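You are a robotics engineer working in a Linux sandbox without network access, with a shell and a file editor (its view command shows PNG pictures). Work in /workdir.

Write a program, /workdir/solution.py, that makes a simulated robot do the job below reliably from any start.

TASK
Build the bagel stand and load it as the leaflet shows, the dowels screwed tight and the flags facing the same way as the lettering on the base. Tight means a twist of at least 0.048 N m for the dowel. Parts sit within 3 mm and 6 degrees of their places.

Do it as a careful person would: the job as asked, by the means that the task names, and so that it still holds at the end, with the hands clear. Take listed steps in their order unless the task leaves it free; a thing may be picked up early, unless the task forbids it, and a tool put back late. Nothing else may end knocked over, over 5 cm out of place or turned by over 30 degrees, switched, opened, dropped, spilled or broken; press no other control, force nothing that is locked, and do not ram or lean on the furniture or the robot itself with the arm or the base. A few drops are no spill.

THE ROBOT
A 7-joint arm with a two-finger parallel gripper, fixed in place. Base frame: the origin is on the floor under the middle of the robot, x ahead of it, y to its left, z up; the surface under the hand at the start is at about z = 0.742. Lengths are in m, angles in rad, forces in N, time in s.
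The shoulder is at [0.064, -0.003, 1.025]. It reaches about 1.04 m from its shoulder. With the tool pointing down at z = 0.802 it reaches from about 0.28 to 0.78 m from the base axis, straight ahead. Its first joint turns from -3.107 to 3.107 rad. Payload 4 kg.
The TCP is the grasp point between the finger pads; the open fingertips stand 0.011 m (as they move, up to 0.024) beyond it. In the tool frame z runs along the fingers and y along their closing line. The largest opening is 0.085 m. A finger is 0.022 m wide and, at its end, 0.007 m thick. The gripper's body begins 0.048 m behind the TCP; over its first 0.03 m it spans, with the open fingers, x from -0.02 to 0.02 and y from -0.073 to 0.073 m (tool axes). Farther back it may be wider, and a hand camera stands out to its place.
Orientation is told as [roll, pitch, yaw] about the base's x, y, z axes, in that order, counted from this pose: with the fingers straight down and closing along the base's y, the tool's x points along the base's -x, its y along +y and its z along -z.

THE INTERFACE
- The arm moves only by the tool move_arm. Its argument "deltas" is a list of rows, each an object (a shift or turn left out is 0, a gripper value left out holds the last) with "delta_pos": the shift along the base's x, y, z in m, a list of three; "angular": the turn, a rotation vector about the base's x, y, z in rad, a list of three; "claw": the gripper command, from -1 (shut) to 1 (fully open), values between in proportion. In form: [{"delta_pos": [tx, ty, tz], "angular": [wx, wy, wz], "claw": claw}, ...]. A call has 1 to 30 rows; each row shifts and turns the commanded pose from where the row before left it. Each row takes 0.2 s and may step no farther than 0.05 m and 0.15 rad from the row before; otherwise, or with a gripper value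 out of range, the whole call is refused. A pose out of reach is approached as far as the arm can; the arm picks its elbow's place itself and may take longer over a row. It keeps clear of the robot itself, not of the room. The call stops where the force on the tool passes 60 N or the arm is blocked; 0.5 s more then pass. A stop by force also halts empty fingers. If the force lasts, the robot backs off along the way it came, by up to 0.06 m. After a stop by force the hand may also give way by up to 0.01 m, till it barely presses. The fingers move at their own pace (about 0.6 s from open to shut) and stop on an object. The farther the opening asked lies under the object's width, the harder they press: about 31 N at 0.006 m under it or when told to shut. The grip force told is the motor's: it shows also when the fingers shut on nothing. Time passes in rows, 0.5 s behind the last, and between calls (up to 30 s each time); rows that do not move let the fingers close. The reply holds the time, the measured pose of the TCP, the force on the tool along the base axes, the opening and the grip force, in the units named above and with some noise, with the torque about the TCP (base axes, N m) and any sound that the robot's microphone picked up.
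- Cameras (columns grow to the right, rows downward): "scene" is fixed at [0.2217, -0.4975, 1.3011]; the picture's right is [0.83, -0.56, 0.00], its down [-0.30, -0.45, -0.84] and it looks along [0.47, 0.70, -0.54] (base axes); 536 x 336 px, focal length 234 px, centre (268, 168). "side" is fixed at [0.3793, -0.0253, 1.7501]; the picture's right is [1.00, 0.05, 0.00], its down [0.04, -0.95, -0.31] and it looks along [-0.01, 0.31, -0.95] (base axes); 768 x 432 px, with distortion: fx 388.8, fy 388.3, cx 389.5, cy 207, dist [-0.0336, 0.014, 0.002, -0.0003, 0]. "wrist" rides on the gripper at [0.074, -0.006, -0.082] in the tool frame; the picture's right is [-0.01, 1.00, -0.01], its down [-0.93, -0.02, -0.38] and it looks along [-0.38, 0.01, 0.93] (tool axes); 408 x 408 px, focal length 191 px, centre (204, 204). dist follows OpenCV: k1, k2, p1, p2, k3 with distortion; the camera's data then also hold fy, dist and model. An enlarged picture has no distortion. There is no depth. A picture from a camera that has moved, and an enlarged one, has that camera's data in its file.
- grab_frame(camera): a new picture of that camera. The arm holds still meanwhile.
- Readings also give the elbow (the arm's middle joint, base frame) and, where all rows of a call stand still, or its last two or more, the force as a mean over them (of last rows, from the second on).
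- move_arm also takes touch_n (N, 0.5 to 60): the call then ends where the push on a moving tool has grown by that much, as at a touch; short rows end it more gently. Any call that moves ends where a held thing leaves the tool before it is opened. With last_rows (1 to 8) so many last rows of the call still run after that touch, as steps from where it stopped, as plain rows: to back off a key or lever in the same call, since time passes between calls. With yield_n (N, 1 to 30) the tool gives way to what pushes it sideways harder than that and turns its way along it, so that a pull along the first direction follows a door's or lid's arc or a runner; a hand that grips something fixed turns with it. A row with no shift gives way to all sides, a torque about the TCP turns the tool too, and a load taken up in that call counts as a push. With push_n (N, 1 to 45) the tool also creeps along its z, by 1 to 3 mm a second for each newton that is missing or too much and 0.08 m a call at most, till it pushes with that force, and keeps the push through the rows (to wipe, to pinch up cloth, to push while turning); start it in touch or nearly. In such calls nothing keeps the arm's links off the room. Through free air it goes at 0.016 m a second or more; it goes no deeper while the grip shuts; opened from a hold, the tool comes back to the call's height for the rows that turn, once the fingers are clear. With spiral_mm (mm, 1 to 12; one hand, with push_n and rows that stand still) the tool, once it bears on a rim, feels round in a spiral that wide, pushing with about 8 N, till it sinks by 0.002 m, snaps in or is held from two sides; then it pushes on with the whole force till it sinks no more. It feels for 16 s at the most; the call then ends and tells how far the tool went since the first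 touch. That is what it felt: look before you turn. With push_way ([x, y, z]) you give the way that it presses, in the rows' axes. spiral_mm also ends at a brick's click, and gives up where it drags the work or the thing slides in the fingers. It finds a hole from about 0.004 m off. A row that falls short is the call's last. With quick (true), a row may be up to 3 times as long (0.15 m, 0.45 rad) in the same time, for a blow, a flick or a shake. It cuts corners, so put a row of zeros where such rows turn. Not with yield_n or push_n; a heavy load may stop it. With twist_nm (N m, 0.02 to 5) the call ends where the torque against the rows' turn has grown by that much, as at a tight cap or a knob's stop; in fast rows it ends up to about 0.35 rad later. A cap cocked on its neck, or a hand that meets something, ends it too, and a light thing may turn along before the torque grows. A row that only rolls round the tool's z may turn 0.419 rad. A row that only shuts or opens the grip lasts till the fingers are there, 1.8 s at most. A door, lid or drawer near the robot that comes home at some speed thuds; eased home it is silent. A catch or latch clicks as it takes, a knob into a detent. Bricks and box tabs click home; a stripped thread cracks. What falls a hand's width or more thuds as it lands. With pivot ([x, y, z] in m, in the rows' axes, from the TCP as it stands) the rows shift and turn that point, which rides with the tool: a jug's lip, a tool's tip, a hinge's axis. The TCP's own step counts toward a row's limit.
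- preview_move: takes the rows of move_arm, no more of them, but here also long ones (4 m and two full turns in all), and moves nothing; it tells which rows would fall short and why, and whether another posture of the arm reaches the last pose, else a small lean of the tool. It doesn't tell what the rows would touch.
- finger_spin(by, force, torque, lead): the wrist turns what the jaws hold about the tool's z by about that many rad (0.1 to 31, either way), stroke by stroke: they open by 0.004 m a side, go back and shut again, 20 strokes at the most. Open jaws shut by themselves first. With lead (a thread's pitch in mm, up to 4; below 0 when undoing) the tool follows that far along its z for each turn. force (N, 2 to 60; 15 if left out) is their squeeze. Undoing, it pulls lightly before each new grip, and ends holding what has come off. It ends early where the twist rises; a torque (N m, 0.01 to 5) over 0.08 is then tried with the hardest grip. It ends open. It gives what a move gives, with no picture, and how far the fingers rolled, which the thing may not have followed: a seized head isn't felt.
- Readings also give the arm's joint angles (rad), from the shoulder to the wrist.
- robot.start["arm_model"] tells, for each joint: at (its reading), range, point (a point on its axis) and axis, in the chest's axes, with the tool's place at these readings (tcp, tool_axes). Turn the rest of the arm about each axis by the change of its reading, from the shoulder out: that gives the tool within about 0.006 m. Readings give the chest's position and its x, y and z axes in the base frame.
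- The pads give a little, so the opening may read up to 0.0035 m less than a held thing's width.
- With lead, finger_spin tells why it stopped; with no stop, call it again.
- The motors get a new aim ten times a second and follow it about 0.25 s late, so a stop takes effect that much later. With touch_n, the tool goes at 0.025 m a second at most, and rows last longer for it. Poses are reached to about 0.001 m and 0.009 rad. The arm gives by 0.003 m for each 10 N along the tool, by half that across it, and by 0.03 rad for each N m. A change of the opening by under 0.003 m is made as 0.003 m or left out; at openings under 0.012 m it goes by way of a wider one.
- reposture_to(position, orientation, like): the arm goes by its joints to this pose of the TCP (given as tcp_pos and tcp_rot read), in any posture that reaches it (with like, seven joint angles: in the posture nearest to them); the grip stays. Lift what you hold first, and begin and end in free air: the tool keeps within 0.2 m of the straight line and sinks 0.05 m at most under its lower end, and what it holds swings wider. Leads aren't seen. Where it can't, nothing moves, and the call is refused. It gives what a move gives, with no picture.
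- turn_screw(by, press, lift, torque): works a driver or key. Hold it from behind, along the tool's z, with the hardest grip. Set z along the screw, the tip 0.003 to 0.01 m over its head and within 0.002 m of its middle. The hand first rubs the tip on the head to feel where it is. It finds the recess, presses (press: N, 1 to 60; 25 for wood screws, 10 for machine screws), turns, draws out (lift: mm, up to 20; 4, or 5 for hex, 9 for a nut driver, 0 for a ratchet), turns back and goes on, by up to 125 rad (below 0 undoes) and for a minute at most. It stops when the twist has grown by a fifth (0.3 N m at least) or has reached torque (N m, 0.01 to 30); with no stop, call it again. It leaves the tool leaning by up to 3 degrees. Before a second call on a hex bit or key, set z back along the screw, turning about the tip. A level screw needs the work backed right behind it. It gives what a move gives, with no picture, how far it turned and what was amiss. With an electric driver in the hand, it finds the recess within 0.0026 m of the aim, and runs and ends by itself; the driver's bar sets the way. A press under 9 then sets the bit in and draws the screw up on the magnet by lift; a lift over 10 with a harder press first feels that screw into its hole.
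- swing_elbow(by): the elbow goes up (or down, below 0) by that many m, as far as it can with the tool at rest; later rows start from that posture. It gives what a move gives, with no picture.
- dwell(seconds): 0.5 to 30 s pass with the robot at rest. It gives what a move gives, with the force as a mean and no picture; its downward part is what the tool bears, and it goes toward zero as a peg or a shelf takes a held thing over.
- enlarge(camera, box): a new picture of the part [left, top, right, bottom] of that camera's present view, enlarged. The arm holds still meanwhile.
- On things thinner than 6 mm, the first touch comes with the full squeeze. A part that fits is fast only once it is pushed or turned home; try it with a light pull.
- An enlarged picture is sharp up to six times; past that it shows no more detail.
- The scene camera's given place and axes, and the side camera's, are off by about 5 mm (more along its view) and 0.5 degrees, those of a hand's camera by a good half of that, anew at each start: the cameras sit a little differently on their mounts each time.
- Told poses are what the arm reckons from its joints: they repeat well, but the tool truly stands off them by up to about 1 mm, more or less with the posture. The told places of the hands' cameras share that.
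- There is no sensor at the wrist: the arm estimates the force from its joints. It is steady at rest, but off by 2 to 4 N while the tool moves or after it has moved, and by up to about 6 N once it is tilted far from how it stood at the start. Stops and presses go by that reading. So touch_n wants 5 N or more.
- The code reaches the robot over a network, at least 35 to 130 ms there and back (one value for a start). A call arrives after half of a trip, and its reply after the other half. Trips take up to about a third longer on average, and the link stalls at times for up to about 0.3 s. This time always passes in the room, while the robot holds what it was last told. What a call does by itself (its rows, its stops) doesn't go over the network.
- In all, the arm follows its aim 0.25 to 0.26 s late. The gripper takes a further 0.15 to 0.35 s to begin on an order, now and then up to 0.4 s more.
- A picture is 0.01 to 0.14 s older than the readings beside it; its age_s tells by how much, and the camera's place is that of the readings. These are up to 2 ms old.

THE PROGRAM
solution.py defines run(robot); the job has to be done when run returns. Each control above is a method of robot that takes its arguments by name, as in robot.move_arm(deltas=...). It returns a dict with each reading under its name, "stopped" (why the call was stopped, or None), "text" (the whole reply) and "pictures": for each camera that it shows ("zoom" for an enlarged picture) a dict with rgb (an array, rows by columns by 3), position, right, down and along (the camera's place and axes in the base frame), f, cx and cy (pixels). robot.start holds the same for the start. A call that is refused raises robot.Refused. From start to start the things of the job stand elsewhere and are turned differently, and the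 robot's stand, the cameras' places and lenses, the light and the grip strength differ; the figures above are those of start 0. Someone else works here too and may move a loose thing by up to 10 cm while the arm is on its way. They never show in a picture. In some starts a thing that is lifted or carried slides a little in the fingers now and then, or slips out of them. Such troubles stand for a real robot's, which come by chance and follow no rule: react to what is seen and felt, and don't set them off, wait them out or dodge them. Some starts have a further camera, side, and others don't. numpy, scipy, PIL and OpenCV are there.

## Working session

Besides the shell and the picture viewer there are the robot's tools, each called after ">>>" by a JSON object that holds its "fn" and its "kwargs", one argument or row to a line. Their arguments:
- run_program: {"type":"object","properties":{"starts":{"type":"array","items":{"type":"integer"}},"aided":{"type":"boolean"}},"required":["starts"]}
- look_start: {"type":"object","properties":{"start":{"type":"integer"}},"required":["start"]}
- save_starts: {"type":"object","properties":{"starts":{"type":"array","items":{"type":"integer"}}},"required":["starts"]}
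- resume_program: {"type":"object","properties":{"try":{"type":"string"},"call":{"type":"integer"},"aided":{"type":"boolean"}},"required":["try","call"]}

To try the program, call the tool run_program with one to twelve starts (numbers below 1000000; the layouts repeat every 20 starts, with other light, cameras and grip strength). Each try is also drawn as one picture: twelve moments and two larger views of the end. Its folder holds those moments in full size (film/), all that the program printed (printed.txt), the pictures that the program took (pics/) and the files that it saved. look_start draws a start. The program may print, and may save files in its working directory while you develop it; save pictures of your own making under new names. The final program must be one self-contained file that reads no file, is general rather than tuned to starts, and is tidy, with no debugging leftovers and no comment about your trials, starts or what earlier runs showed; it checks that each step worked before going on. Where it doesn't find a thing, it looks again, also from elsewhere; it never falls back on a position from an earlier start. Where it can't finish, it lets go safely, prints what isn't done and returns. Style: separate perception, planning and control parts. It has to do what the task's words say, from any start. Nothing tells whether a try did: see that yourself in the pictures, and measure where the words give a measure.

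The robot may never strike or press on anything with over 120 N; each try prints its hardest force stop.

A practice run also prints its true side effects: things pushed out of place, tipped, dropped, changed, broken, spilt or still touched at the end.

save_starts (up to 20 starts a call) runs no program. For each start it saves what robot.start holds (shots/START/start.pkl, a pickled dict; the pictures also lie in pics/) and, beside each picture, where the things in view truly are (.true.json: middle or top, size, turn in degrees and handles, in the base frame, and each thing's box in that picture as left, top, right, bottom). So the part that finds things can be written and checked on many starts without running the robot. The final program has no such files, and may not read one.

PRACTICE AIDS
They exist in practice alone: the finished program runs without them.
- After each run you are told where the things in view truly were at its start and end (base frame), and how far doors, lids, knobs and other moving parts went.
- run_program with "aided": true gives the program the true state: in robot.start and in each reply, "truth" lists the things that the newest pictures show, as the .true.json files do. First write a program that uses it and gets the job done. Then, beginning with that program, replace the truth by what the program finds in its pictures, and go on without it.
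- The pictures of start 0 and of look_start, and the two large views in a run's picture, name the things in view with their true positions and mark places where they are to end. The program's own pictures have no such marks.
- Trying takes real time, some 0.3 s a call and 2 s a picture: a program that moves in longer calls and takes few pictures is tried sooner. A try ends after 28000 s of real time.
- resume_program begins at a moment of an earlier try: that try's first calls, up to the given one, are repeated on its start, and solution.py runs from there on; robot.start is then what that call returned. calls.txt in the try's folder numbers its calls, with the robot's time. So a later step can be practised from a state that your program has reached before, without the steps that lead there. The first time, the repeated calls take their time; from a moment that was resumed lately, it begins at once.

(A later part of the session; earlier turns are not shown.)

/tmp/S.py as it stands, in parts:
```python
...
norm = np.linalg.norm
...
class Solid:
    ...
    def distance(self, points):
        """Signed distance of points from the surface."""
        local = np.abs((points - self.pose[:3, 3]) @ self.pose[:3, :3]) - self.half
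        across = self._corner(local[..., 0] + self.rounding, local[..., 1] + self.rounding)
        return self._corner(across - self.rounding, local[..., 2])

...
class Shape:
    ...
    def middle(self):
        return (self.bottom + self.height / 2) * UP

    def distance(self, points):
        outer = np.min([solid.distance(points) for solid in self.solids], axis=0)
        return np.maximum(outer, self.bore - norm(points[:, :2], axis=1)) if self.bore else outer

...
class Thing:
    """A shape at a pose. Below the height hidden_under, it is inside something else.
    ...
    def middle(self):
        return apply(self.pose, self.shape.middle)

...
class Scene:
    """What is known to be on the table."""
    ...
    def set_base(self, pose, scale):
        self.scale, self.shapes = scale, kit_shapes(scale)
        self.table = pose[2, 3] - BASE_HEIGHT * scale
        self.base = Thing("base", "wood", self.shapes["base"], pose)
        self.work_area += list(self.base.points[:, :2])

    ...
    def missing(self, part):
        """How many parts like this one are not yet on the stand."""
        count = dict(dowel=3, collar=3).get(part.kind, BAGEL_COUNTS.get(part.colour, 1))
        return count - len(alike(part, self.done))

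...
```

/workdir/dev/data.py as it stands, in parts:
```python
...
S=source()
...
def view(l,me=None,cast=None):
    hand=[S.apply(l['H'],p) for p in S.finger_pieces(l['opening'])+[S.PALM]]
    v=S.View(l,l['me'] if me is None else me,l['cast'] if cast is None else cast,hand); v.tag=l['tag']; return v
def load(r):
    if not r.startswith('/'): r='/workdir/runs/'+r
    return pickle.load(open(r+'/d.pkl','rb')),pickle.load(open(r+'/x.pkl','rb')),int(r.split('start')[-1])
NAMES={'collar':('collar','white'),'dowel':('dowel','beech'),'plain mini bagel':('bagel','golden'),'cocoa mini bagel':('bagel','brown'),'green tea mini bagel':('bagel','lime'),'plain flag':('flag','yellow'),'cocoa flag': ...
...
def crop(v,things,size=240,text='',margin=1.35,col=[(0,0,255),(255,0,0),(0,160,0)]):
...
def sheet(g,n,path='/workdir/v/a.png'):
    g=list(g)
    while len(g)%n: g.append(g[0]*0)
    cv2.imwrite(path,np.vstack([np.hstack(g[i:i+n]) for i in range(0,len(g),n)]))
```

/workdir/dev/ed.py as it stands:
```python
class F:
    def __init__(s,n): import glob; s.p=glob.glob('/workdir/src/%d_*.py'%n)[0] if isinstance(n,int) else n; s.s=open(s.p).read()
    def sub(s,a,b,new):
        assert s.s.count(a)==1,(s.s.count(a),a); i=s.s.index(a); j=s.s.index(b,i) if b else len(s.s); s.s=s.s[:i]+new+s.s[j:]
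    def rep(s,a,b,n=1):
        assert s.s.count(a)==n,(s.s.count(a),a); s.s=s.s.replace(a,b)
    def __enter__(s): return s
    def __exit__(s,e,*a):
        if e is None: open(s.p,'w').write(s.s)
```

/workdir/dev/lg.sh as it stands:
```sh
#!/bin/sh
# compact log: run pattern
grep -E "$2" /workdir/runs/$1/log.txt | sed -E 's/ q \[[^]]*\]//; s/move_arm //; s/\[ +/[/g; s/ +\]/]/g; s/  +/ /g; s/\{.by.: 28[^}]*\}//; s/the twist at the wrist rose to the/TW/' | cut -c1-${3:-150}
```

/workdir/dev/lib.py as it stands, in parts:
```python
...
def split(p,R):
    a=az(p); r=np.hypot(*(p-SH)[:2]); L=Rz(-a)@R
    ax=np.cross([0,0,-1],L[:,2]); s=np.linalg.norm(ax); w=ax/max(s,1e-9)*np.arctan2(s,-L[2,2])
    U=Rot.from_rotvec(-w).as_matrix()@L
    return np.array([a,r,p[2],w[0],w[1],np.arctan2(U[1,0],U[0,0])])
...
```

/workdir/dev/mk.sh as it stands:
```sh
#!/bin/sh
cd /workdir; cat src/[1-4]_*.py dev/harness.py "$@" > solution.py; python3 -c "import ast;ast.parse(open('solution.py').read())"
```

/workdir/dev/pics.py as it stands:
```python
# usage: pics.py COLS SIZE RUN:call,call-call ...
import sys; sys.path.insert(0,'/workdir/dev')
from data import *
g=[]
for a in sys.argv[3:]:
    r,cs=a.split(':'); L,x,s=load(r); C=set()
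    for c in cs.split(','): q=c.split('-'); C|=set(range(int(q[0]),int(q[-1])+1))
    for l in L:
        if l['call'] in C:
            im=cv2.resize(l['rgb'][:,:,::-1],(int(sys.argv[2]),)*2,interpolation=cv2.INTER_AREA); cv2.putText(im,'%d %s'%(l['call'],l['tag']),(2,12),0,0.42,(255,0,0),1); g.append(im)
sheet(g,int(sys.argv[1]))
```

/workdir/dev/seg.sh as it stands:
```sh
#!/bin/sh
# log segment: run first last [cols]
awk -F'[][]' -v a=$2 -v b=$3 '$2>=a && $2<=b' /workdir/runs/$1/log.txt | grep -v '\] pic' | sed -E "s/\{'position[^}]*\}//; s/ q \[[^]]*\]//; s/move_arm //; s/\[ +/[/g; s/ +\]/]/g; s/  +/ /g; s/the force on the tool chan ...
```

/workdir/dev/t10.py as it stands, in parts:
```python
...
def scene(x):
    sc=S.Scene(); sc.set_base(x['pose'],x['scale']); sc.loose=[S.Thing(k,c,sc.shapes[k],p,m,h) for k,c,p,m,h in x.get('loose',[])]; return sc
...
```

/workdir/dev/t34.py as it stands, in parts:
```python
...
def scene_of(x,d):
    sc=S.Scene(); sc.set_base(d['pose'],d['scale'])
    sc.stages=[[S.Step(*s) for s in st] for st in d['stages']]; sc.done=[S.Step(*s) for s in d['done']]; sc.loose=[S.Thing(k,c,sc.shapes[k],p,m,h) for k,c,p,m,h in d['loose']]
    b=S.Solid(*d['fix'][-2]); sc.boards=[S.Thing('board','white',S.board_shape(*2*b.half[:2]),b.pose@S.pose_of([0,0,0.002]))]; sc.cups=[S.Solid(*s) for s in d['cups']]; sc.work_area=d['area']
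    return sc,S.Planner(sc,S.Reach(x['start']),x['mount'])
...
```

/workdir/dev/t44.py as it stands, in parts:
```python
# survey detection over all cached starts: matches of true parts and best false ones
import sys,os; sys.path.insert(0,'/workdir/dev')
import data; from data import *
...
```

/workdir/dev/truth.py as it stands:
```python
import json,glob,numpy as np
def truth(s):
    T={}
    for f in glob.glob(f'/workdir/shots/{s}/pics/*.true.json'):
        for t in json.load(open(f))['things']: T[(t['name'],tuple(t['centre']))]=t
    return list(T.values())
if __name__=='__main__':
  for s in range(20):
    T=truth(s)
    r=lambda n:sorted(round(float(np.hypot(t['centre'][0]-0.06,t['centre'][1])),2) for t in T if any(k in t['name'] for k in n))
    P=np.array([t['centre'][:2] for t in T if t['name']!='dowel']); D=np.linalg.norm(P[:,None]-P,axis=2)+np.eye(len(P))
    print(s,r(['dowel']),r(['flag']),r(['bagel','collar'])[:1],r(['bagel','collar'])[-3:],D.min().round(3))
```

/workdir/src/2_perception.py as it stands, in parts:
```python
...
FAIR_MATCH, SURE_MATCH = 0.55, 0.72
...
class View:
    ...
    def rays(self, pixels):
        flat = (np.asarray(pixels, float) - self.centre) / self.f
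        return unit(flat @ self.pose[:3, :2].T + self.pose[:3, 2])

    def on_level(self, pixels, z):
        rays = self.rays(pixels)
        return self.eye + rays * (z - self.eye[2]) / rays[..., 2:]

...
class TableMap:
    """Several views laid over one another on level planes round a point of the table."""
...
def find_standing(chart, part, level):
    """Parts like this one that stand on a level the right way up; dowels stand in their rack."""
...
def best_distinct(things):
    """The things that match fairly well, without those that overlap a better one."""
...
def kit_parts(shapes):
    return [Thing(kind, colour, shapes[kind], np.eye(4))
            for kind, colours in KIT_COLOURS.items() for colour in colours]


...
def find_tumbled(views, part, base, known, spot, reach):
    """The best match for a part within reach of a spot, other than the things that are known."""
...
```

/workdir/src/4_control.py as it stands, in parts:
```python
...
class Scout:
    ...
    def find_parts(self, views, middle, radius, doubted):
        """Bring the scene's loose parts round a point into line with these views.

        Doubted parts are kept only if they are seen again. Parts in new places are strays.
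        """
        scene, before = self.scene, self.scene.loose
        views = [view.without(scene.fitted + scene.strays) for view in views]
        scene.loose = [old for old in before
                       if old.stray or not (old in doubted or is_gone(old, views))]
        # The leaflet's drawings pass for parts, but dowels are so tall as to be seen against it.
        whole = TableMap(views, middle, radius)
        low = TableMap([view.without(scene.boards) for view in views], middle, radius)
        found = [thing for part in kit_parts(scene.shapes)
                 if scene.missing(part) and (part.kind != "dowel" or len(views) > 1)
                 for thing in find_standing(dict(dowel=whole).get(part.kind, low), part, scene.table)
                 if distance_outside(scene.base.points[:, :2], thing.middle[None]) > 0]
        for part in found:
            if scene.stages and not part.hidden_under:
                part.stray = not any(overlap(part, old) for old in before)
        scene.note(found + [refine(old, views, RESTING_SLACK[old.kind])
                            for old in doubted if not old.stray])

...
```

```bash
cd /workdir && python3 - <<'E'
import sys; sys.path.insert(0,'/workdir/dev')
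from ed import F
with F(4) as f:
    f.rep('''        whole = TableMap(views, middle, radius)
''','')
    f.rep('''        found = [thing for part in kit_parts(scene.shapes)
                 if scene.missing(part) and (part.kind != "dowel" or len(views) > 1)
                 for thing in find_standing(dict(dowel=whole).get(part.kind, low), part, scene.table)
''','''        charts = dict(collar=low, bagel=low, flag=low)
        if len(views) > 1:
            charts["dowel"] = TableMap(views, middle, radius)
        found = [thing for part in kit_parts(scene.shapes)
                 if scene.missing(part) and part.kind in charts
                 for thing in find_standing(charts[part.kind], part, scene.table)
''')
E
python3 dev/lint.py; echo GAIN 1.15; GAIN=1.15 python3 dev/t44.py 68 1036 1092 1083 63 1058| grep -v swap| cut -c1-110; echo GAIN 0.75;  GAIN=0.75 python3 dev/t44.py 1061 1098 46 62 56 43 | grep -v swap| cut -c1-110
cat > dev/t48.py <<'E'
# single revisit views of collars and golden bagels at extreme light
import sys,os; sys.path.insert(0,'/workdir/dev')
from data import *
for r in sorted(glob.glob('/workdir/runs/060_*')):
    L,x,s=load(r); sc=S.Scene(); sc.set_base(x['pose'],x['scale']); T=truth(s%20); o=[]
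    for gain in(1,1.15):
      o.append([])
      for l in L:
        if l['tag']!='': continue
        v=view(dict(l,rgb=np.clip(l['rgb']*float(gain),0,255).astype(np.uint8))); c=v.on_level([204,204],sc.table+0.01)
        u=min(T,key=lambda u:np.linalg.norm(u['centre'][:2]-c[:2])); k,col=NAMES[u['name']]
        F=S.find_standing(S.TableMap([v],np.array(u['centre']),0.16),S.Thing(k,col,sc.shapes[k],np.eye(4)),sc.table)
        F=[t for t in F if np.linalg.norm(t.middle[:2]-u['centre'][:2])<0.01]
        o[-1].append('%s%.2f/%.1f'%(col[0],F[0].match,1e3*np.linalg.norm(F[0].middle[:2]-u['centre'][:2])) if F else col+' MISSED')
    print(s,*o[0],'|',*o[1])
E
python3 dev/t48.py
```

```text
unused top ['run']
long [('tumbled_candidates', 36), ('resting_place', 33), ('drag', 33)]
GAIN 1.15
beech false 8 med 0.45 [(0.57, 1058), (0.51, 1036), (0.5, 1058), (0.5, 1036), (0.4, 1058), (0.36, 68), (0.33, 
beech ok 19 med 0.99 [(0.72, 1092), (0.74, 1083), (0.91, 1058), (0.91, 1083), (0.91, 1092), (0.93, 1058), (0.9
brown false 17 med 0.39 [(0.53, 63), (0.52, 68), (0.52, 68), (0.5, 1058), (0.49, 1058), (0.48, 1036), (0.47, 1
brown ok 12 med 0.99 [(0.74, 68), (0.94, 68), (0.99, 63), (0.99, 1036), (0.99, 1083), (0.99, 1092), (1.0, 63)]
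golden false 12 med 0.29 [(0.58, 63), (0.41, 1092), (0.39, 68), (0.36, 1083), (0.33, 1036), (0.31, 1083), (0.2
golden ok 18 med 0.97 [(0.69, 68), (0.72, 68), (0.79, 68), (0.92, 1083), (0.94, 1083), (0.95, 1083), (0.96, 63
green false 7 med 0.48 [(0.58, 1036), (0.51, 1083), (0.51, 63), (0.48, 1036), (0.43, 1058), (0.42, 1092), (0.3
green ok 6 med 0.96 [(0.83, 1036), (0.95, 1083), (0.96, 68), (0.96, 1092), (0.97, 63), (0.98, 1058)]
lime ok 18 med 1.00 [(0.73, 68), (0.78, 68), (0.88, 68), (0.98, 1036), (0.98, 1083), (0.98, 1083), (0.99, 1083
red false 17 med 0.46 [(0.52, 1036), (0.51, 63), (0.5, 1058), (0.5, 68), (0.5, 68), (0.48, 1092), (0.48, 1036)
red ok 6 med 0.98 [(0.93, 1083), (0.96, 68), (0.98, 63), (0.98, 1036), (0.98, 1058), (0.99, 1092)]
white false 6 med 0.30 [(0.39, 1036), (0.34, 1092), (0.34, 68), (0.26, 1058), (0.23, 1092), (0.0, 68)]
white ok 18 med 0.96 [(0.59, 68), (0.74, 68), (0.83, 1083), (0.83, 1092), (0.89, 68), (0.91, 1092), (0.93, 108
yellow false 12 med 0.41 [(0.47, 1036), (0.44, 1058), (0.44, 68), (0.43, 1036), (0.43, 68), (0.42, 63), (0.41,
yellow ok 6 med 0.90 [(0.73, 1058), (0.84, 1083), (0.86, 68), (0.93, 63), (0.95, 1036), (0.96, 1092)]
leaflet [(1.89, 2, 1, 1083), (1.94, 1, 1, 1058), (1.96, 1, 1, 1092), (1.96, 2, 1, 1036), (1.96, 4, 1, 68)]
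GAIN 0.75
beech false 11 med 0.39 [(0.45, 1061), (0.44, 1098), (0.43, 46), (0.43, 46), (0.41, 46), (0.39, 56), (0.35, 10
beech ok 18 med 0.90 [(0.74, 43), (0.74, 1061), (0.77, 43), (0.82, 1061), (0.84, 1061), (0.85, 56), (0.85, 62)
brown false 15 med 0.35 [(0.45, 46), (0.44, 46), (0.38, 1098), (0.36, 62), (0.36, 56), (0.36, 46), (0.35, 46)]
brown ok 12 med 0.96 [(0.9, 46), (0.91, 62), (0.92, 56), (0.95, 43), (0.95, 56), (0.96, 43), (0.96, 62)]
golden false 14 med 0.26 [(0.45, 56), (0.39, 56), (0.39, 43), (0.32, 43), (0.3, 62), (0.29, 62), (0.26, 46)]
golden ok 18 med 0.90 [(0.85, 56), (0.85, 56), (0.86, 62), (0.88, 43), (0.88, 43), (0.88, 56), (0.89, 46)]
green false 16 med 0.38 [(0.5, 1098), (0.5, 46), (0.49, 46), (0.45, 56), (0.44, 1098), (0.44, 43), (0.43, 56)]
green ok 6 med 0.90 [(0.76, 62), (0.84, 56), (0.87, 43), (0.93, 46), (0.94, 1098), (0.96, 1061)]
lime ok 18 med 0.92 [(0.88, 43), (0.89, 43), (0.89, 46), (0.89, 62), (0.89, 62), (0.9, 56), (0.91, 43)]
red false 15 med 0.40 [(0.51, 1061), (0.5, 46), (0.47, 56), (0.43, 46), (0.41, 1061), (0.41, 56), (0.4, 1098)]
red ok 6 med 0.88 [(0.69, 56), (0.75, 62), (0.82, 43), (0.93, 1061), (0.94, 46), (0.94, 1098)]
white false 4 med 0.29 [(0.31, 1061), (0.3, 1098), (0.27, 43), (0.17, 62)]
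white ok 18 med 0.94 [(0.8, 56), (0.84, 56), (0.87, 62), (0.89, 43), (0.9, 43), (0.9, 62), (0.92, 62)]
yellow false 8 med 0.32 [(0.4, 46), (0.38, 62), (0.35, 1061), (0.32, 1061), (0.31, 62), (0.29, 62), (0.29, 43)
yellow ok 6 med 0.74 [(0.55, 62), (0.59, 43), (0.67, 1098), (0.8, 56), (0.8, 1061), (0.82, 46)]
leaflet [(1.81, 1, 1, 46), (1.88, 2, 1, 43), (1.94, 2, 1, 56), (1.97, 4, 1, 1061), (1.98, 2, 1, 62)]
1036 w0.99/0.7 g1.00/0.7 g1.00/0.7 g1.00/0.8 w1.00/0.6 w1.00/0.9 | w0.99/0.7 g1.00/0.7 g1.00/0.6 g1.00/0.9 w1.00/0.6 w0.99/0.9
1058 w1.00/0.3 g1.00/0.8 g1.00/0.8 g0.97/0.1 w1.00/0.6 w1.00/0.6 | w0.99/0.4 g1.00/0.8 g1.00/0.8 g0.99/0.1 w1.00/0.6 w0.98/0.6
1061 w1.00/0.7 g1.00/0.6 g0.98/0.9 g1.00/1.0 w0.98/1.3 w1.00/0.8 | w1.00/0.7 g1.00/0.6 g1.00/0.9 g1.00/1.0 w0.98/1.3 w1.00/0.8
1083 w0.97/0.8 g0.94/1.1 g0.90/1.0 g0.94/1.2 w0.96/1.3 w0.95/1.0 | w0.91/0.9 g0.96/1.1 g0.92/1.0 g0.96/1.1 w0.96/1.3 w0.94/1.0
1089 w1.00/0.8 g1.00/0.8 g1.00/0.9 g1.00/0.7 w0.98/0.4 w1.00/0.7 | w1.00/0.8 g1.00/0.8 g1.00/0.9 g1.00/0.7 w0.98/0.4 w1.00/0.7
1092 w1.00/0.7 g1.00/2.2 g0.99/1.8 g0.97/1.6 w0.99/1.2 w1.00/0.8 | w0.99/0.7 g1.00/2.2 g1.00/1.8 g0.99/1.6 w0.98/1.2 w0.87/0.9
1098 w1.00/0.8 g1.00/0.8 g1.00/0.6 g0.96/0.3 w1.00/0.2 w0.98/0.4 | w1.00/0.8 g1.00/0.8 g1.00/0.5 g1.00/0.3 w1.00/0.2 w0.98/0.5
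1100 w0.95/0.4 g0.93/0.7 g0.93/0.7 g0.96/0.6 w0.98/1.0 w0.98/0.3 | w0.90/0.3 g0.95/0.7 g0.95/0.7 g0.98/0.6 w0.94/0.9 w0.96/0.2
```

```bash
cd /workdir && cat > dev/t49.py <<'E'
import sys,os; sys.path.insert(0,'/workdir/dev')
from data import *
exec(open('/workdir/dev/t34.py').read().split('\nif __name__')[0].split('from data import *')[1].split('return sc')[0]+'return sc')
L,x,s=load('053_start68'); E=[l for l in L if l['tag']=='examine']; g=[]; seen=[]
for i in range(0,len(E),3):
    V=[view(l) for l in E[i:i+3]]; st=max(k for k in x['states'] if k<E[i]['call']); sc=scene_of(x,x['states'][st])
    A=sum(np.eye(3)-np.outer(d,d) for d in [v.rays([204,204]) for v in V]); c=np.linalg.solve(A,sum((np.eye(3)-np.outer(d,d))@v.eye for v in V for d in [v.rays([204,204])]))
    if any(np.linalg.norm(c-q)<0.01 for q in seen): continue
    seen.append(c)
    t=S.find_tumbled(V,S.Thing('bagel','golden',sc.shapes['bagel'],np.eye(4)),sc.base,sc.fixed,c,0.055)
    print(E[i]['call'],c.round(3),t.middle.round(3),'%.2f'%t.match)
    if t.match>0.5: g+=[crop(v,[t],170,'%d %.2f'%(E[i]['call'],t.match),1.8) for v in V]
sheet(g,9)
E
python3 dev/t49.py | awk '$NF>0.45'
```

```text
206 [0.287 0.661 0.774] [0.312 0.642 0.763] 0.52
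233 [0.336 0.633 0.806] [0.345 0.61  0.77 ] 0.53
246 [0.34  0.605 0.775] [0.35  0.612 0.776] 0.49
260 [0.556 0.062 0.755] [0.555 0.061 0.755] 1.00
377 [0.298 0.664 0.774] [0.292 0.66  0.765] 0.56
547 [0.333 0.631 0.768] [0.29  0.661 0.766] 0.56
695 [0.365 0.596 0.776] [0.347 0.61  0.766] 0.51
710 [0.356 0.585 0.78 ] [0.325 0.627 0.766] 0.62
776 [0.483 0.31  0.766] [0.445 0.28  0.774] 0.66
795 [0.433 0.255 0.815] [0.472 0.294 0.784] 0.51
802 [0.314 0.641 0.773] [0.292 0.661 0.764] 0.54
845 [0.465 0.299 0.786] [0.453 0.282 0.777] 0.50
865 [0.352 0.513 0.769] [0.314 0.467 0.776] 0.54
884 [0.287 0.663 0.758] [0.283 0.665 0.764] 0.53
908 [0.642 0.196 0.76 ] [0.643 0.196 0.756] 0.92
930 [0.345 0.613 0.773] [0.348 0.61  0.764] 0.47
955 [0.309 0.649 0.769] [0.284 0.663 0.755] 0.53
1010 [0.356 0.603 0.771] [0.349 0.611 0.764] 0.49
1092 [0.48  0.305 0.777] [0.479 0.306 0.774] 0.46
1104 [0.34  0.588 0.78 ] [0.346 0.608 0.767] 0.57
1128 [0.343 0.442 0.781] [0.348 0.419 0.775] 0.46
1140 [0.312 0.573 0.91 ] [0.346 0.614 0.771] 0.51
```

View /workdir/v/a.png

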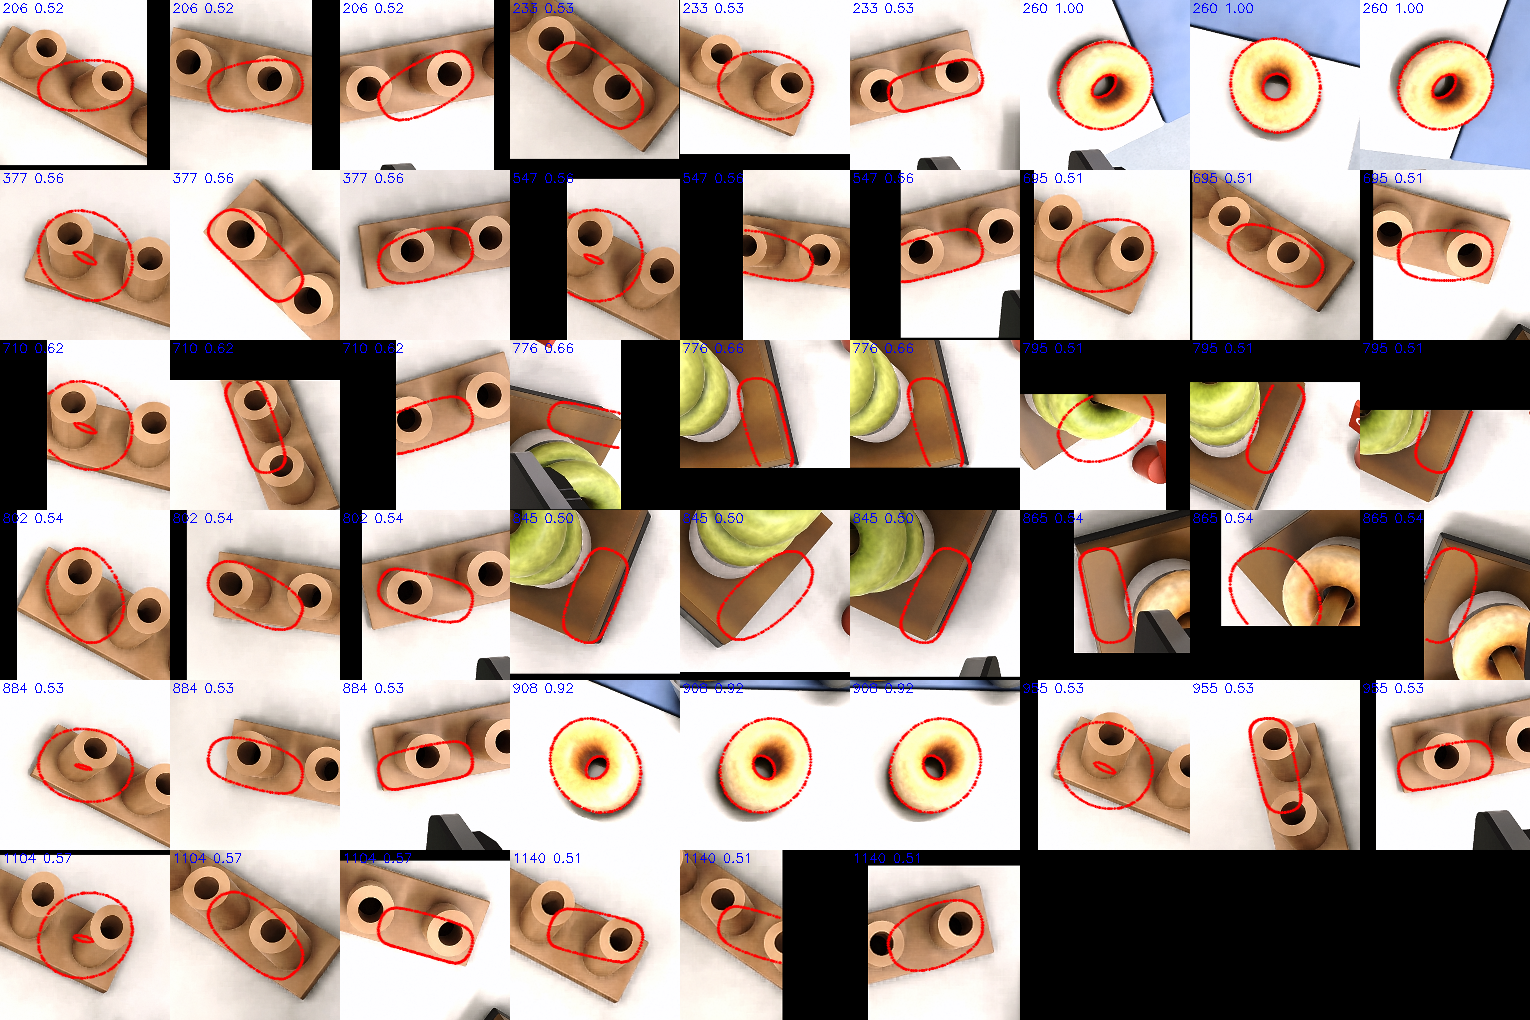

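```bash
cd /workdir && python3 - <<'E'
import sys; sys.path.insert(0,'/workdir/dev')
from ed import F
with F(3) as f:
    f.rep('''    def note(self, found):
        """Take in newly seen loose parts; they replace what was thought to be there."""
        fixed = [solid for thing in [self.base] + self.fixed for solid in thing.solids]
        found = best_distinct([thing for thing in found
                               if all(solid.distance(thing.middle) > 0 for solid in fixed)])
''','''    def has_room_for(self, part):
        """Whether a part can be where it seems to be, without running through anything fixed."""
        fixed = [solid for thing in [self.base] + self.fixed for solid in thing.solids]
        rack = [] if part.hidden_under else self.cups
        return (all(solid.distance(part.middle) > 0 for solid in fixed)
                and all(solid.distance(part.points).min() > -0.008 for solid in fixed + rack))

    def note(self, found):
        """Take in newly seen loose parts; they replace what was thought to be there."""
        found = best_distinct(filter(self.has_room_for, found))
''')
E
sed -i "s/'%.2f'%t.match)\$/sc.has_room_for(t),'%.2f'%t.match)/" dev/t49.py; python3 dev/t49.py | awk '$NF>0.45' | cut -c1-100; python3 dev/lint.py; dev/mk.sh
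```

```text
206 [0.287 0.661 0.774] [0.312 0.642 0.763] False 0.52
233 [0.336 0.633 0.806] [0.345 0.61  0.77 ] False 0.53
246 [0.34  0.605 0.775] [0.35  0.612 0.776] False 0.49
260 [0.556 0.062 0.755] [0.555 0.061 0.755] True 1.00
377 [0.298 0.664 0.774] [0.292 0.66  0.765] False 0.56
547 [0.333 0.631 0.768] [0.29  0.661 0.766] False 0.56
695 [0.365 0.596 0.776] [0.347 0.61  0.766] False 0.51
710 [0.356 0.585 0.78 ] [0.325 0.627 0.766] False 0.62
776 [0.483 0.31  0.766] [0.445 0.28  0.774] False 0.66
795 [0.433 0.255 0.815] [0.472 0.294 0.784] False 0.51
802 [0.314 0.641 0.773] [0.292 0.661 0.764] False 0.54
845 [0.465 0.299 0.786] [0.453 0.282 0.777] False 0.50
865 [0.352 0.513 0.769] [0.314 0.467 0.776] False 0.54
884 [0.287 0.663 0.758] [0.283 0.665 0.764] False 0.53
908 [0.642 0.196 0.76 ] [0.643 0.196 0.756] True 0.92
930 [0.345 0.613 0.773] [0.348 0.61  0.764] False 0.47
955 [0.309 0.649 0.769] [0.284 0.663 0.755] False 0.53
1010 [0.356 0.603 0.771] [0.349 0.611 0.764] False 0.49
1092 [0.48  0.305 0.777] [0.479 0.306 0.774] False 0.46
1104 [0.34  0.588 0.78 ] [0.346 0.608 0.767] False 0.57
1128 [0.343 0.442 0.781] [0.348 0.419 0.775] False 0.46
1140 [0.312 0.573 0.91 ] [0.346 0.614 0.771] False 0.51
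unused top ['run']
long [('tumbled_candidates', 36), ('resting_place', 33), ('drag', 33)]
```

```bash
cd /workdir && python3 - <<'E'
import sys; sys.path.insert(0,'/workdir/dev')
from ed import F
with F(3) as f:
    f.rep("rack = [] if part.hidden_under else self.cups","rack = [] if part.hidden_under or part.match > SURE_MATCH else self.cups")
E
dev/mk.sh; cp -r src old/src_ctx8a
```

```text
(no output)
```

>>> {"fn": "run_program", "kwargs": {
  "starts": [68,1036,1092,1100,1098,1089]
}}

```text
start 68: the program ran to its end; ended at 1813 s after 743 calls; force stops 0; side effects: none; picture: runs/061_start68/film.png
truly, at the start (base frame, m): collar middle [0.118, 0.583, 0.752], turned 2.0 degrees; plain mini bagel middle [0.643, 0.195, 0.756], turned 48.0 degrees; plain mini bagel middle [0.226, 0.39, 0.756], turned -39.0 degrees; plain mini bagel middle [0.556, 0.061, 0.756], turned 134.0 degrees; plain flag middle [0.697, 0.336, 0.77], turned -165.0 degrees; collar middle [0.366, 0.238, 0.752], turned -146.0 degrees; cocoa mini bagel middle [0.305, 0.344, 0.756], turned -146.0 degrees; cocoa mini bagel middle [0.479, 0.72, 0.756], turned -147.0 degrees; green tea flag middle [0.524, 0.488, 0.77], turned 27.0 degrees; collar middle [0.21, 0.523, 0.752], turned -112.0 degrees; green tea mini bagel middle [0.654, 0.398, 0.756], turned 158.0 degrees; green tea mini bagel middle [0.493, 0.193, 0.756], turned 173.0 degrees; green tea mini bagel middle [0.465, 0.574, 0.756], turned 130.0 degrees; cocoa flag middle [0.534, 0.251, 0.77], turned 111.0 degrees; dowel middle [0.291, 0.675, 0.822], turned -132.0 degrees; dowel middle [0.328, 0.638, 0.822], turned -132.0 degrees
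truly, at the end (base frame, m): collar middle [0.448, 0.324, 0.782], turned -42.0 degrees; plain mini bagel middle [0.356, 0.474, 0.846], turned 50.0 degrees; plain mini bagel middle [0.356, 0.474, 0.801], turned -128.0 degrees; plain mini bagel middle [0.356, 0.474, 0.823], turned -165.0 degrees; plain flag middle [0.355, 0.474, 0.914], turned -58.0 degrees; collar middle [0.402, 0.399, 0.782], turned -83.0 degrees; cocoa mini bagel middle [0.403, 0.4, 0.801], turned -115.0 degrees; cocoa mini bagel middle [0.403, 0.398, 0.823], turned -147.0 degrees; green tea flag middle [0.401, 0.398, 0.914], turned 123.0 degrees; collar middle [0.355, 0.474, 0.782], turned -164.0 degrees; green tea mini bagel middle [0.448, 0.324, 0.846], turned -142.0 degrees; green tea mini bagel middle [0.448, 0.323, 0.801], turned 175.0 degrees; green tea mini bagel middle [0.448, 0.323, 0.823], turned 99.0 degrees; cocoa flag middle [0.448, 0.323, 0.914], turned 122.0 degrees; dowel middle [0.448, 0.324, 0.834], turned -94.0 degrees; dowel middle [0.402, 0.399, 0.834], turned -81.0 degrees
The stand is built and loaded.
done 17 cpu 120 [168] take stopped in row 5: the held thing left th  ; [168] SETBACK take the part isn't in the hand; [444] STRAIGHTEN bagel 0.65

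start 1036: the program ran to its end; ended at 1572 s after 660 calls; force stops 0; side effects: none; picture: runs/061_start1036/film.png
truly, at the start (base frame, m): collar middle [0.203, 0.468, 0.747], turned 13.0 degrees; plain mini bagel middle [0.502, 0.572, 0.75], turned -3.0 degrees; plain mini bagel middle [0.046, 0.6, 0.75], turned -172.0 degrees; plain mini bagel middle [0.117, 0.546, 0.75], turned 23.0 degrees; plain flag middle [0.663, 0.374, 0.764], turned -29.0 degrees; collar middle [0.11, 0.692, 0.747], turned -109.0 degrees; cocoa mini bagel middle [0.221, 0.625, 0.75], turned 133.0 degrees; cocoa mini bagel middle [0.291, 0.37, 0.75], turned -130.0 degrees; cocoa flag middle [0.644, 0.492, 0.764], turned -45.0 degrees; collar middle [0.581, 0.286, 0.747], turned -125.0 degrees; green tea mini bagel middle [0.562, 0.424, 0.75], turned 129.0 degrees; green tea mini bagel middle [0.489, 0.209, 0.75], turned 24.0 degrees; green tea mini bagel middle [0.51, 0.328, 0.75], turned 83.0 degrees; green tea flag middle [0.389, 0.395, 0.764], turned 47.0 degrees; dowel middle [0.257, 0.802, 0.815], turned -155.0 degrees; dowel middle [0.272, 0.761, 0.815], turned -155.0 degrees
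truly, at the end (base frame, m): collar middle [0.309, 0.589, 0.775], turned -42.0 degrees; plain mini bagel middle [0.307, 0.589, 0.837], turned 2.0 degrees; plain mini bagel middle [0.308, 0.59, 0.816], turned 120.0 degrees; plain mini bagel middle [0.309, 0.59, 0.794], turned -31.0 degrees; plain flag middle [0.308, 0.59, 0.904], turned 141.0 degrees; collar middle [0.441, 0.481, 0.775], turned -147.0 degrees; cocoa mini bagel middle [0.375, 0.536, 0.816], turned -165.0 degrees; cocoa mini bagel middle [0.375, 0.536, 0.794], turned 175.0 degrees; cocoa flag middle [0.375, 0.535, 0.904], turned -39.0 degrees; collar middle [0.375, 0.536, 0.775], turned -76.0 degrees; green tea mini bagel middle [0.441, 0.481, 0.837], turned 133.0 degrees; green tea mini bagel middle [0.441, 0.481, 0.794], turned 102.0 degrees; green tea mini bagel middle [0.441, 0.481, 0.816], turned 134.0 degrees; green tea flag middle [0.44, 0.48, 0.904], turned -39.0 degrees; dowel middle [0.441, 0.481, 0.826], turned 126.0 degrees; dowel middle [0.375, 0.535, 0.826], turned 154.0 degrees
The stand is built and loaded.
done 17 cpu 78 [580] STRAIGHTEN bagel 0.66

start 1092: the program ran to its end; ended at 1793 s after 761 calls; force stops 0; side effects: none; picture: runs/061_start1092/film.png
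truly, at the start (base frame, m): collar middle [0.537, 0.178, 0.754], turned 81.0 degrees; plain mini bagel middle [0.663, 0.243, 0.758], turned 124.0 degrees; plain mini bagel middle [0.456, 0.529, 0.758], turned -119.0 degrees; plain mini bagel middle [0.293, 0.515, 0.758], turned 125.0 degrees; plain flag middle [0.708, 0.339, 0.772], turned 1.0 degrees; collar middle [0.284, 0.322, 0.754], turned -133.0 degrees; cocoa mini bagel middle [0.63, 0.112, 0.758], turned -61.0 degrees; cocoa mini bagel middle [0.4, 0.245, 0.758], turned -18.0 degrees; green tea flag middle [0.792, 0.236, 0.772], turned 135.0 degrees; collar middle [0.477, 0.108, 0.754], turned -86.0 degrees; green tea mini bagel middle [0.232, 0.577, 0.758], turned -163.0 degrees; green tea mini bagel middle [0.559, 0.048, 0.758], turned 116.0 degrees; green tea mini bagel middle [0.384, 0.693, 0.758], turned 157.0 degrees; cocoa flag middle [0.487, 0.457, 0.772], turned 141.0 degrees; dowel middle [0.281, 0.662, 0.825], turned -140.0 degrees; dowel middle [0.293, 0.616, 0.825], turned -127.0 degrees
truly, at the end (base frame, m): collar middle [0.515, 0.343, 0.784], turned 107.0 degrees; plain mini bagel middle [0.348, 0.403, 0.826], turned 117.0 degrees; plain mini bagel middle [0.348, 0.405, 0.849], turned -82.0 degrees; plain mini bagel middle [0.348, 0.405, 0.803], turned 74.0 degrees; plain flag middle [0.348, 0.404, 0.918], turned -20.0 degrees; collar middle [0.347, 0.405, 0.784], turned 152.0 degrees; cocoa mini bagel middle [0.432, 0.375, 0.826], turned -8.0 degrees; cocoa mini bagel middle [0.432, 0.374, 0.803], turned -38.0 degrees; green tea flag middle [0.432, 0.374, 0.918], turned 160.0 degrees; collar middle [0.431, 0.374, 0.784], turned -75.0 degrees; green tea mini bagel middle [0.516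, 0.344, 0.826], turned 177.0 degrees; green tea mini bagel middle [0.516, 0.343, 0.803], turned -147.0 degrees; green tea mini bagel middle [0.516, 0.343, 0.849], turned 135.0 degrees; cocoa flag middle [0.516, 0.343, 0.918], turned 160.0 degrees; dowel middle [0.432, 0.373, 0.837], turned 82.0 degrees; dowel middle [0.516, 0.343, 0.837], turned -162.0 degrees
The stand is built and loaded.
done 17 cpu 162 [126] SETBACK fetch no part for the next step is found within the hand's reach; [145] SETBACK fetch no part for the next step is found within the hand's reach; [198] REARRANGE dowel True

start 1100: the program ran to its end; ended at 1771 s after 782 calls; force stops 0; side effects: none; picture: runs/061_start1100/film.png
truly, at the start (base frame, m): collar middle [0.605, 0.145, 0.749], turned -135.0 degrees; plain mini bagel middle [0.533, 0.177, 0.753], turned -122.0 degrees; plain mini bagel middle [0.153, 0.496, 0.753], turned -55.0 degrees; plain mini bagel middle [0.197, 0.382, 0.753], turned -48.0 degrees; plain flag middle [0.762, 0.368, 0.767], turned 106.0 degrees; collar middle [0.249, 0.573, 0.749], turned 88.0 degrees; cocoa mini bagel middle [0.623, 0.296, 0.753], turned -145.0 degrees; cocoa mini bagel middle [0.537, 0.389, 0.753], turned -132.0 degrees; cocoa flag middle [0.689, 0.263, 0.767], turned 153.0 degrees; collar middle [0.308, 0.53, 0.749], turned 143.0 degrees; green tea mini bagel middle [0.558, -0.048, 0.753], turned -145.0 degrees; green tea mini bagel middle [0.442, 0.088, 0.753], turned -69.0 degrees; green tea mini bagel middle [0.424, 0.183, 0.753], turned 81.0 degrees; green tea flag middle [0.8, 0.405, 0.767], turned 131.0 degrees; dowel middle [0.373, 0.585, 0.818], turned -112.0 degrees; dowel middle [0.423, 0.565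, 0.818], turned -112.0 degrees
truly, at the end (base frame, m): collar middle [0.368, 0.41, 0.778], turned -98.0 degrees; plain mini bagel middle [0.368, 0.411, 0.841], turned -141.0 degrees; plain mini bagel middle [0.369, 0.411, 0.819], turned -133.0 degrees; plain mini bagel middle [0.368, 0.41, 0.797], turned -152.0 degrees; plain flag middle [0.369, 0.41, 0.908], turned 133.0 degrees; collar middle [0.487, 0.284, 0.778], turned 57.0 degrees; cocoa mini bagel middle [0.429, 0.348, 0.819], turned -70.0 degrees; cocoa mini bagel middle [0.428, 0.347, 0.797], turned -28.0 degrees; cocoa flag middle [0.427, 0.347, 0.908], turned 134.0 degrees; collar middle [0.428, 0.347, 0.778], turned 100.0 degrees; green tea mini bagel middle [0.487, 0.284, 0.841], turned -58.0 degrees; green tea mini bagel middle [0.487, 0.284, 0.797], turned -88.0 degrees; green tea mini bagel middle [0.487, 0.284, 0.819], turned 51.0 degrees; green tea flag middle [0.487, 0.284, 0.908], turned 133.0 degrees; dowel middle [0.368, 0.41, 0.83], turned -21.0 degrees; dowel middle [0.427, 0.346, 0.83], turned -6.0 degrees
The stand is built and loaded.
done 17 cpu 125 [167] line_up stopped in row 6: the held thing left th  ; [167] SETBACK go the arm stopped on its way (stopped in row 6: the held thing left the tool; the commanded pose is now the measured one); [231] SETBACK grasp the part is no longer where it was

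start 1098: the program ran to its end; ended at 1857 s after 775 calls; force stops 0; side effects: none; picture: runs/061_start1098/film.png
truly, at the start (base frame, m): collar middle [0.528, 0.142, 0.738], turned 49.0 degrees; plain mini bagel middle [0.42, 0.534, 0.742], turned -92.0 degrees; plain mini bagel middle [0.292, 0.327, 0.742], turned 25.0 degrees; plain mini bagel middle [0.223, 0.409, 0.742], turned -110.0 degrees; plain flag middle [0.349, 0.265, 0.756], turned 139.0 degrees; collar middle [0.125, 0.637, 0.738], turned -103.0 degrees; cocoa mini bagel middle [0.438, 0.189, 0.742], turned 82.0 degrees; cocoa mini bagel middle [0.532, 0.482, 0.742], turned 23.0 degrees; cocoa flag middle [0.664, 0.364, 0.756], turned 23.0 degrees; collar middle [0.546, 0.3, 0.738], turned 134.0 degrees; green tea mini bagel middle [0.474, 0.089, 0.742], turned -76.0 degrees; green tea mini bagel middle [0.206, 0.537, 0.742], turned 30.0 degrees; green tea mini bagel middle [0.122, 0.463, 0.742], turned 58.0 degrees; green tea flag middle [0.57, 0.37, 0.756], turned -44.0 degrees; dowel middle [0.306, 0.702, 0.809], turned -140.0 degrees; dowel middle [0.338, 0.663, 0.809], turned -140.0 degrees
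truly, at the end (base frame, m): collar middle [0.306, 0.482, 0.768], turned 66.0 degrees; plain mini bagel middle [0.305, 0.483, 0.833], turned 178.0 degrees; plain mini bagel middle [0.306, 0.482, 0.787], turned 70.0 degrees; plain mini bagel middle [0.306, 0.482, 0.81], turned 176.0 degrees; plain flag middle [0.305, 0.482, 0.902], turned 138.0 degrees; collar middle [0.438, 0.361, 0.768], turned -160.0 degrees; cocoa mini bagel middle [0.372, 0.421, 0.787], turned 54.0 degrees; cocoa mini bagel middle [0.372, 0.422, 0.81], turned 69.0 degrees; cocoa flag middle [0.372, 0.421, 0.902], turned 138.0 degrees; collar middle [0.371, 0.421, 0.768], turned 122.0 degrees; green tea mini bagel middle [0.438, 0.361, 0.787], turned 15.0 degrees; green tea mini bagel middle [0.438, 0.362, 0.833], turned 44.0 degrees; green tea mini bagel middle [0.437, 0.362, 0.81], turned -15.0 degrees; green tea flag middle [0.438, 0.361, 0.902], turned -42.0 degrees; dowel middle [0.438, 0.361, 0.821], turned 16.0 degrees; dowel middle [0.371, 0.422, 0.821], turned 32.0 degrees
The stand is built and loaded.
done 17 cpu 130 [547] take stopped in row 7: the held thing left th  ; [547] SETBACK take the part isn't in the hand; [679] line_up stopped in row 8: the held thing left th  [('heard', 'thud')]; [679] SETBACK go the arm stopped on its way (stopped in row 8: the held thing left the tool; the commanded pose is now the measured one)

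start 1089: the program ran to its end; ended at 1677 s after 694 calls; force stops 0; side effects: none; picture: runs/061_start1089/film.png
truly, at the start (base frame, m): collar middle [0.577, 0.13, 0.749], turned 89.0 degrees; plain mini bagel middle [0.653, -0.048, 0.753], turned 16.0 degrees; plain mini bagel middle [0.212, 0.412, 0.753], turned 119.0 degrees; plain mini bagel middle [0.724, 0.251, 0.753], turned 52.0 degrees; plain flag middle [0.87, 0.281, 0.766], turned -89.0 degrees; collar middle [0.362, 0.302, 0.749], turned -161.0 degrees; cocoa mini bagel middle [0.674, 0.057, 0.753], turned -52.0 degrees; cocoa mini bagel middle [0.297, 0.465, 0.753], turned 97.0 degrees; green tea flag middle [0.8, 0.115, 0.766], turned -158.0 degrees; collar middle [0.531, 0.031, 0.749], turned -40.0 degrees; green tea mini bagel middle [0.31, 0.385, 0.753], turned -48.0 degrees; green tea mini bagel middle [0.341, 0.223, 0.753], turned -97.0 degrees; green tea mini bagel middle [0.663, 0.32, 0.753], turned 37.0 degrees; cocoa flag middle [0.445, 0.103, 0.766], turned -67.0 degrees; dowel middle [0.426, 0.615, 0.816], turned 178.0 degrees; dowel middle [0.42, 0.564, 0.816], turned 178.0 degrees
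truly, at the end (base frame, m): collar middle [0.513, 0.223, 0.777], turned 101.0 degrees; plain mini bagel middle [0.44, 0.373, 0.817], turned 56.0 degrees; plain mini bagel middle [0.439, 0.373, 0.795], turned 26.0 degrees; plain mini bagel middle [0.439, 0.373, 0.838], turned 49.0 degrees; plain flag middle [0.439, 0.373, 0.903], turned -64.0 degrees; collar middle [0.439, 0.373, 0.777], turned -119.0 degrees; cocoa mini bagel middle [0.477, 0.298, 0.817], turned -10.0 degrees; cocoa mini bagel middle [0.476, 0.299, 0.795], turned 33.0 degrees; green tea flag middle [0.477, 0.298, 0.903], turned -64.0 degrees; collar middle [0.477, 0.298, 0.777], turned 24.0 degrees; green tea mini bagel middle [0.514, 0.223, 0.817], turned -8.0 degrees; green tea mini bagel middle [0.513, 0.224, 0.795], turned -147.0 degrees; green tea mini bagel middle [0.513, 0.223, 0.838], turned 50.0 degrees; cocoa flag middle [0.514, 0.223, 0.903], turned -63.0 degrees; dowel middle [0.514, 0.223, 0.827], turned 174.0 degrees; dowel middle [0.476, 0.298, 0.827], turned -158.0 degrees
The stand is built and loaded.
done 17 cpu 118 [203] SETBACK take the part isn't in the hand
```

```bash
cd /workdir && dev/lg.sh 061_start1092 'NOTE|LOOSE|STRAYS|CHOSE dowel' 230 | head -14; echo; dev/seg.sh 061_start1089 196 208 | cut -c1-170; echo; dev/seg.sh 053_start67 214 224 | cut -c1-170; echo; dev/lg.sh 061_start1100 'fit grasp|STRAYS' | sed -n 4,9p
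```

```text
[40] LOOSE [('brown', 1.0), ('beech', 1.0), ('lime', 0.99), ('beech', 0.99), ('lime', 0.99), ('lime', 0.99), ('white', 0.99), ('beech', 0.98), ('red', 0.98), ('brown', 0.98), ('white', 0.97), ('green', 0.96), ('golden', 0.96), ('g
[56] CHOSE dowel beech [0.3473 0.5793 0.8975] m 1.00 tilt 0.05 lean 0.25 w 0.012 op 0.032 skew 0.0
[100] CHOSE dowel beech [0.2835 0.6654 0.8976] m 1.00 tilt 0.06 lean 0.25 w 0.012 op 0.032 skew 0.0
[126] NOTE SETBACK fetch no part for the next step is found within the hand's reach
[141] LOOSE [('brown', 1.0), ('lime', 0.99), ('lime', 0.99), ('golden', 0.99), ('red', 0.98), ('brown', 0.98), ('lime', 0.98), ('white', 0.97), ('white', 0.97), ('golden', 0.97), ('white', 0.96), ('green', 0.96), ('golden', 0.96),
[145] NOTE SETBACK fetch no part for the next step is found within the hand's reach
[160] LOOSE [('brown', 1.0), ('lime', 1.0), ('golden', 1.0), ('white', 0.99), ('lime', 0.99), ('white', 0.98), ('brown', 0.98), ('white', 0.98), ('red', 0.97), ('golden', 0.97), ('lime', 0.97), ('golden', 0.96), ('green', 0.95), (
[178] STRAYS [('beech', '1.00', [0.32, 0.534, 0.752], 90)]
[184] STRAYS [('beech', '1.00', [0.32, 0.534, 0.752], 90)]
[191] CHOSE dowel beech [0.3793 0.4918 0.7519] m 1.00 tilt 1.57 lean -1.57 w 0.012 op 0.026 skew 0.0
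[198] NOTE REARRANGE dowel True
[205] STRAYS [('beech', '1.00', [0.61, 0.291, 0.752], 90)]
[214] CHOSE dowel beech [0.5637 0.2342 0.7519] m 1.00 tilt 1.57 lean -0.82 w 0.012 op 0.026 skew 0.0

[196] grasp 2 t726 [0.4603 0.0957 0.9621] F [3.2 1.1 -1.] op 0.0648 0.1N 
[197] reposture_to grasp 0 t731 [0.5957 -0.0061 0.9631] F [2.8 -0.2 -1.2] op 0.0648 0.2N 
[198] reposture_to grasp 0 t735 [0.5281 0.0286 0.8826] F [3.6 -0.8 0.1] op 0.0648 0.0N 
[199] grasp 4 t736 [0.5277 0.0272 0.8185] F [3. 0.3 -0.9] op 0.0648 0.0N 
[200] fit grasp collar white m 1.00 d [-0.4 0.1 -0.1] rot [0. 0. 0.3] [0.5307 0.0306 0.7505]
[201] grasp 2 t738 [0.5277 0.0275 0.8081] F [2.3 -0.5 -1.6] op 0.0648 0.2N 
[202] grasp 11 {'touch_n': 7} t740 [0.5274 0.0275 0.7682] F [3.4 -1. 1.] op 0.0648 0.1N 
[203] grasp 2 t742 [0.5273 0.0275 0.7682] F [3.4 -1. 1.] op 0.0448 0.1N 
[203] CHOSE collar white [0.5311 0.0305 0.7506] m 1.00 tilt 0.00 lean 0.65 w 0.050 op 0.064 skew 0.0
[203] NOTE SETBACK take the part isn't in the hand
[204] fit measure_load collar white m 0.18 d [-0.8 -1.3 -0.7] rot [0.1 -0.1 0.] [0.5295 0.0293 0.7497]
[204] fit measure_load collar white m 0.17 d [-2.5 -3. 2.5] rot [-1.1 1.1 -0.] [0.5279 0.0276 0.7529]
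[204] fit measure_load collar white m 0.18 d [-2.8 -3.2 3.1] rot [-6.3 6.2 -0.] [0.5276 0.0274 0.7535]
[205] let_go 2 t743 [0.5273 0.0274 0.7682] F [3.5 -1. 0.9] op 0.0580 0.0N 
[206] put_back 4 t745 [0.5275 0.0268 0.8184] F [2.7 -1.7 -2.1] op 0.0580 0.0N 
[207] overview 4 t748 [0.5274 0.0273 0.8828] F [2.5 -0.7 -0.3] op 0.0580 0.0N 
[208] reposture_to overview 0 t751 [0.6681 -0.1536 0.9744] F [3.2 -0.3 -2.6] op 0.0580 0.1N 

[214] grasp 2 t717 [0.5257 0.2093 0.9582] F [-2.2 -0.2 0.] op 0.0648 0.1N 
[215] reposture_to grasp 0 t720 [0.6628 0.1585 0.952] F [-3.5 0.5 0.2] op 0.0648 0.2N 
[216] reposture_to grasp 0 t724 [0.643 0.2255 0.8759] F [-0.6 -0.1 0.7] op 0.0648 0.2N 
[217] grasp 4 t725 [0.6439 0.2239 0.8127] F [-1.8 1. 3.] op 0.0648 0.0N 
[218] fit grasp collar white m 1.00 d [1.2 0.4 -0.1] rot [0. 0. -0.2] [0.6485 0.2266 0.7445]
[219] grasp 2 t726 [0.6439 0.2244 0.8023] F [-1.3 0.4 1.2] op 0.0648 0.1N 
[220] grasp 12 {'touch_n': 7} t729 [0.645 0.224 0.7627] F [-2. 0.4 1.3] op 0.0648 0.0N 
[221] grasp 2 t731 [0.6449 0.2241 0.7626] F [-2.1 0.4 1.4] op 0.0456 0.0N 
[221] CHOSE collar white [0.6473 0.2262 0.7446] m 0.91 tilt 0.00 lean 0.65 w 0.051 op 0.065 skew 0.0
[221] NOTE SETBACK take the part isn't in the hand
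[222] fit measure_load collar white m 0.08 d [-1.9 -1.1 0.9] rot [0. -0. 0.] [0.6468 0.2251 0.7459]
[222] fit measure_load collar white m 0.09 d [-4.3 -3.4 2.7] rot [0. -0.1 0.] [0.6444 0.2228 0.7476]
[222] fit measure_load collar white m 0.10 d [-4.3 -3.6 2.] rot [-1.6 2.8 -0.] [0.6444 0.2226 0.7469]
[223] let_go 2 t732 [0.645 0.224 0.7627] F [-2.3 0.4 1.4] op 0.0588 0.1N 
[224] put_back 4 t734 [0.6457 0.2233 0.8135] F [-0.5 0.3 1.9] op 0.0588 0.0N 

[162] fit grasp collar white m 1.00 d [0.2 -0.2 0.1] rot [0. 0. 0.1] [0.6048 0.145 0.7497]
[194] STRAYS [('white', '1.00', [0.613, 0.165, 0.749], 0)]
[201] STRAYS [('white', '1.00', [0.613, 0.165, 0.749], 0)]
[206] fit grasp collar white m 1.00 d [-0.1 0.2 0.5] rot [0. 0. 0.1] [0.6127 0.1651 0.7493]
[231] fit grasp collar white m 0.07 d [-3.4 -1.6 0.] rot [0. 0. 0.4] [0.3051 0.5286 0.7503]
[255] STRAYS [('white', '1.00', [0.252, 0.512, 0.749], 0)]
```

```bash
cd /workdir && dev/lg.sh 061_start1092 ' pic ' | awk -F'[][]' '$2>44 && $2<127' | tr '\n' ';'; python3 dev/pics.py 5 300 061_start1092:46-56,88-100,120-126
```

```text
[45] pic 28 find_front;[48] pic 29 revisit;[50] pic 30 revisit;[53] pic 31 grasp;[59] pic 32 line_up;[61] pic 33 measure_load;[71] pic 34 tighten;[79] pic 35 inspect;[81] pic 36 inspect;[83] pic 37 revisit;[86] pic 38 revisit;[88] pic 39 revisit;[91] pic 40 revisit;[97] pic 41 grasp;[105] pic 42 line_up;[107] pic 43 measure_load;[116] pic 44 tighten;[124] pic 45 inspect;[126] pic 46 inspect;
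```

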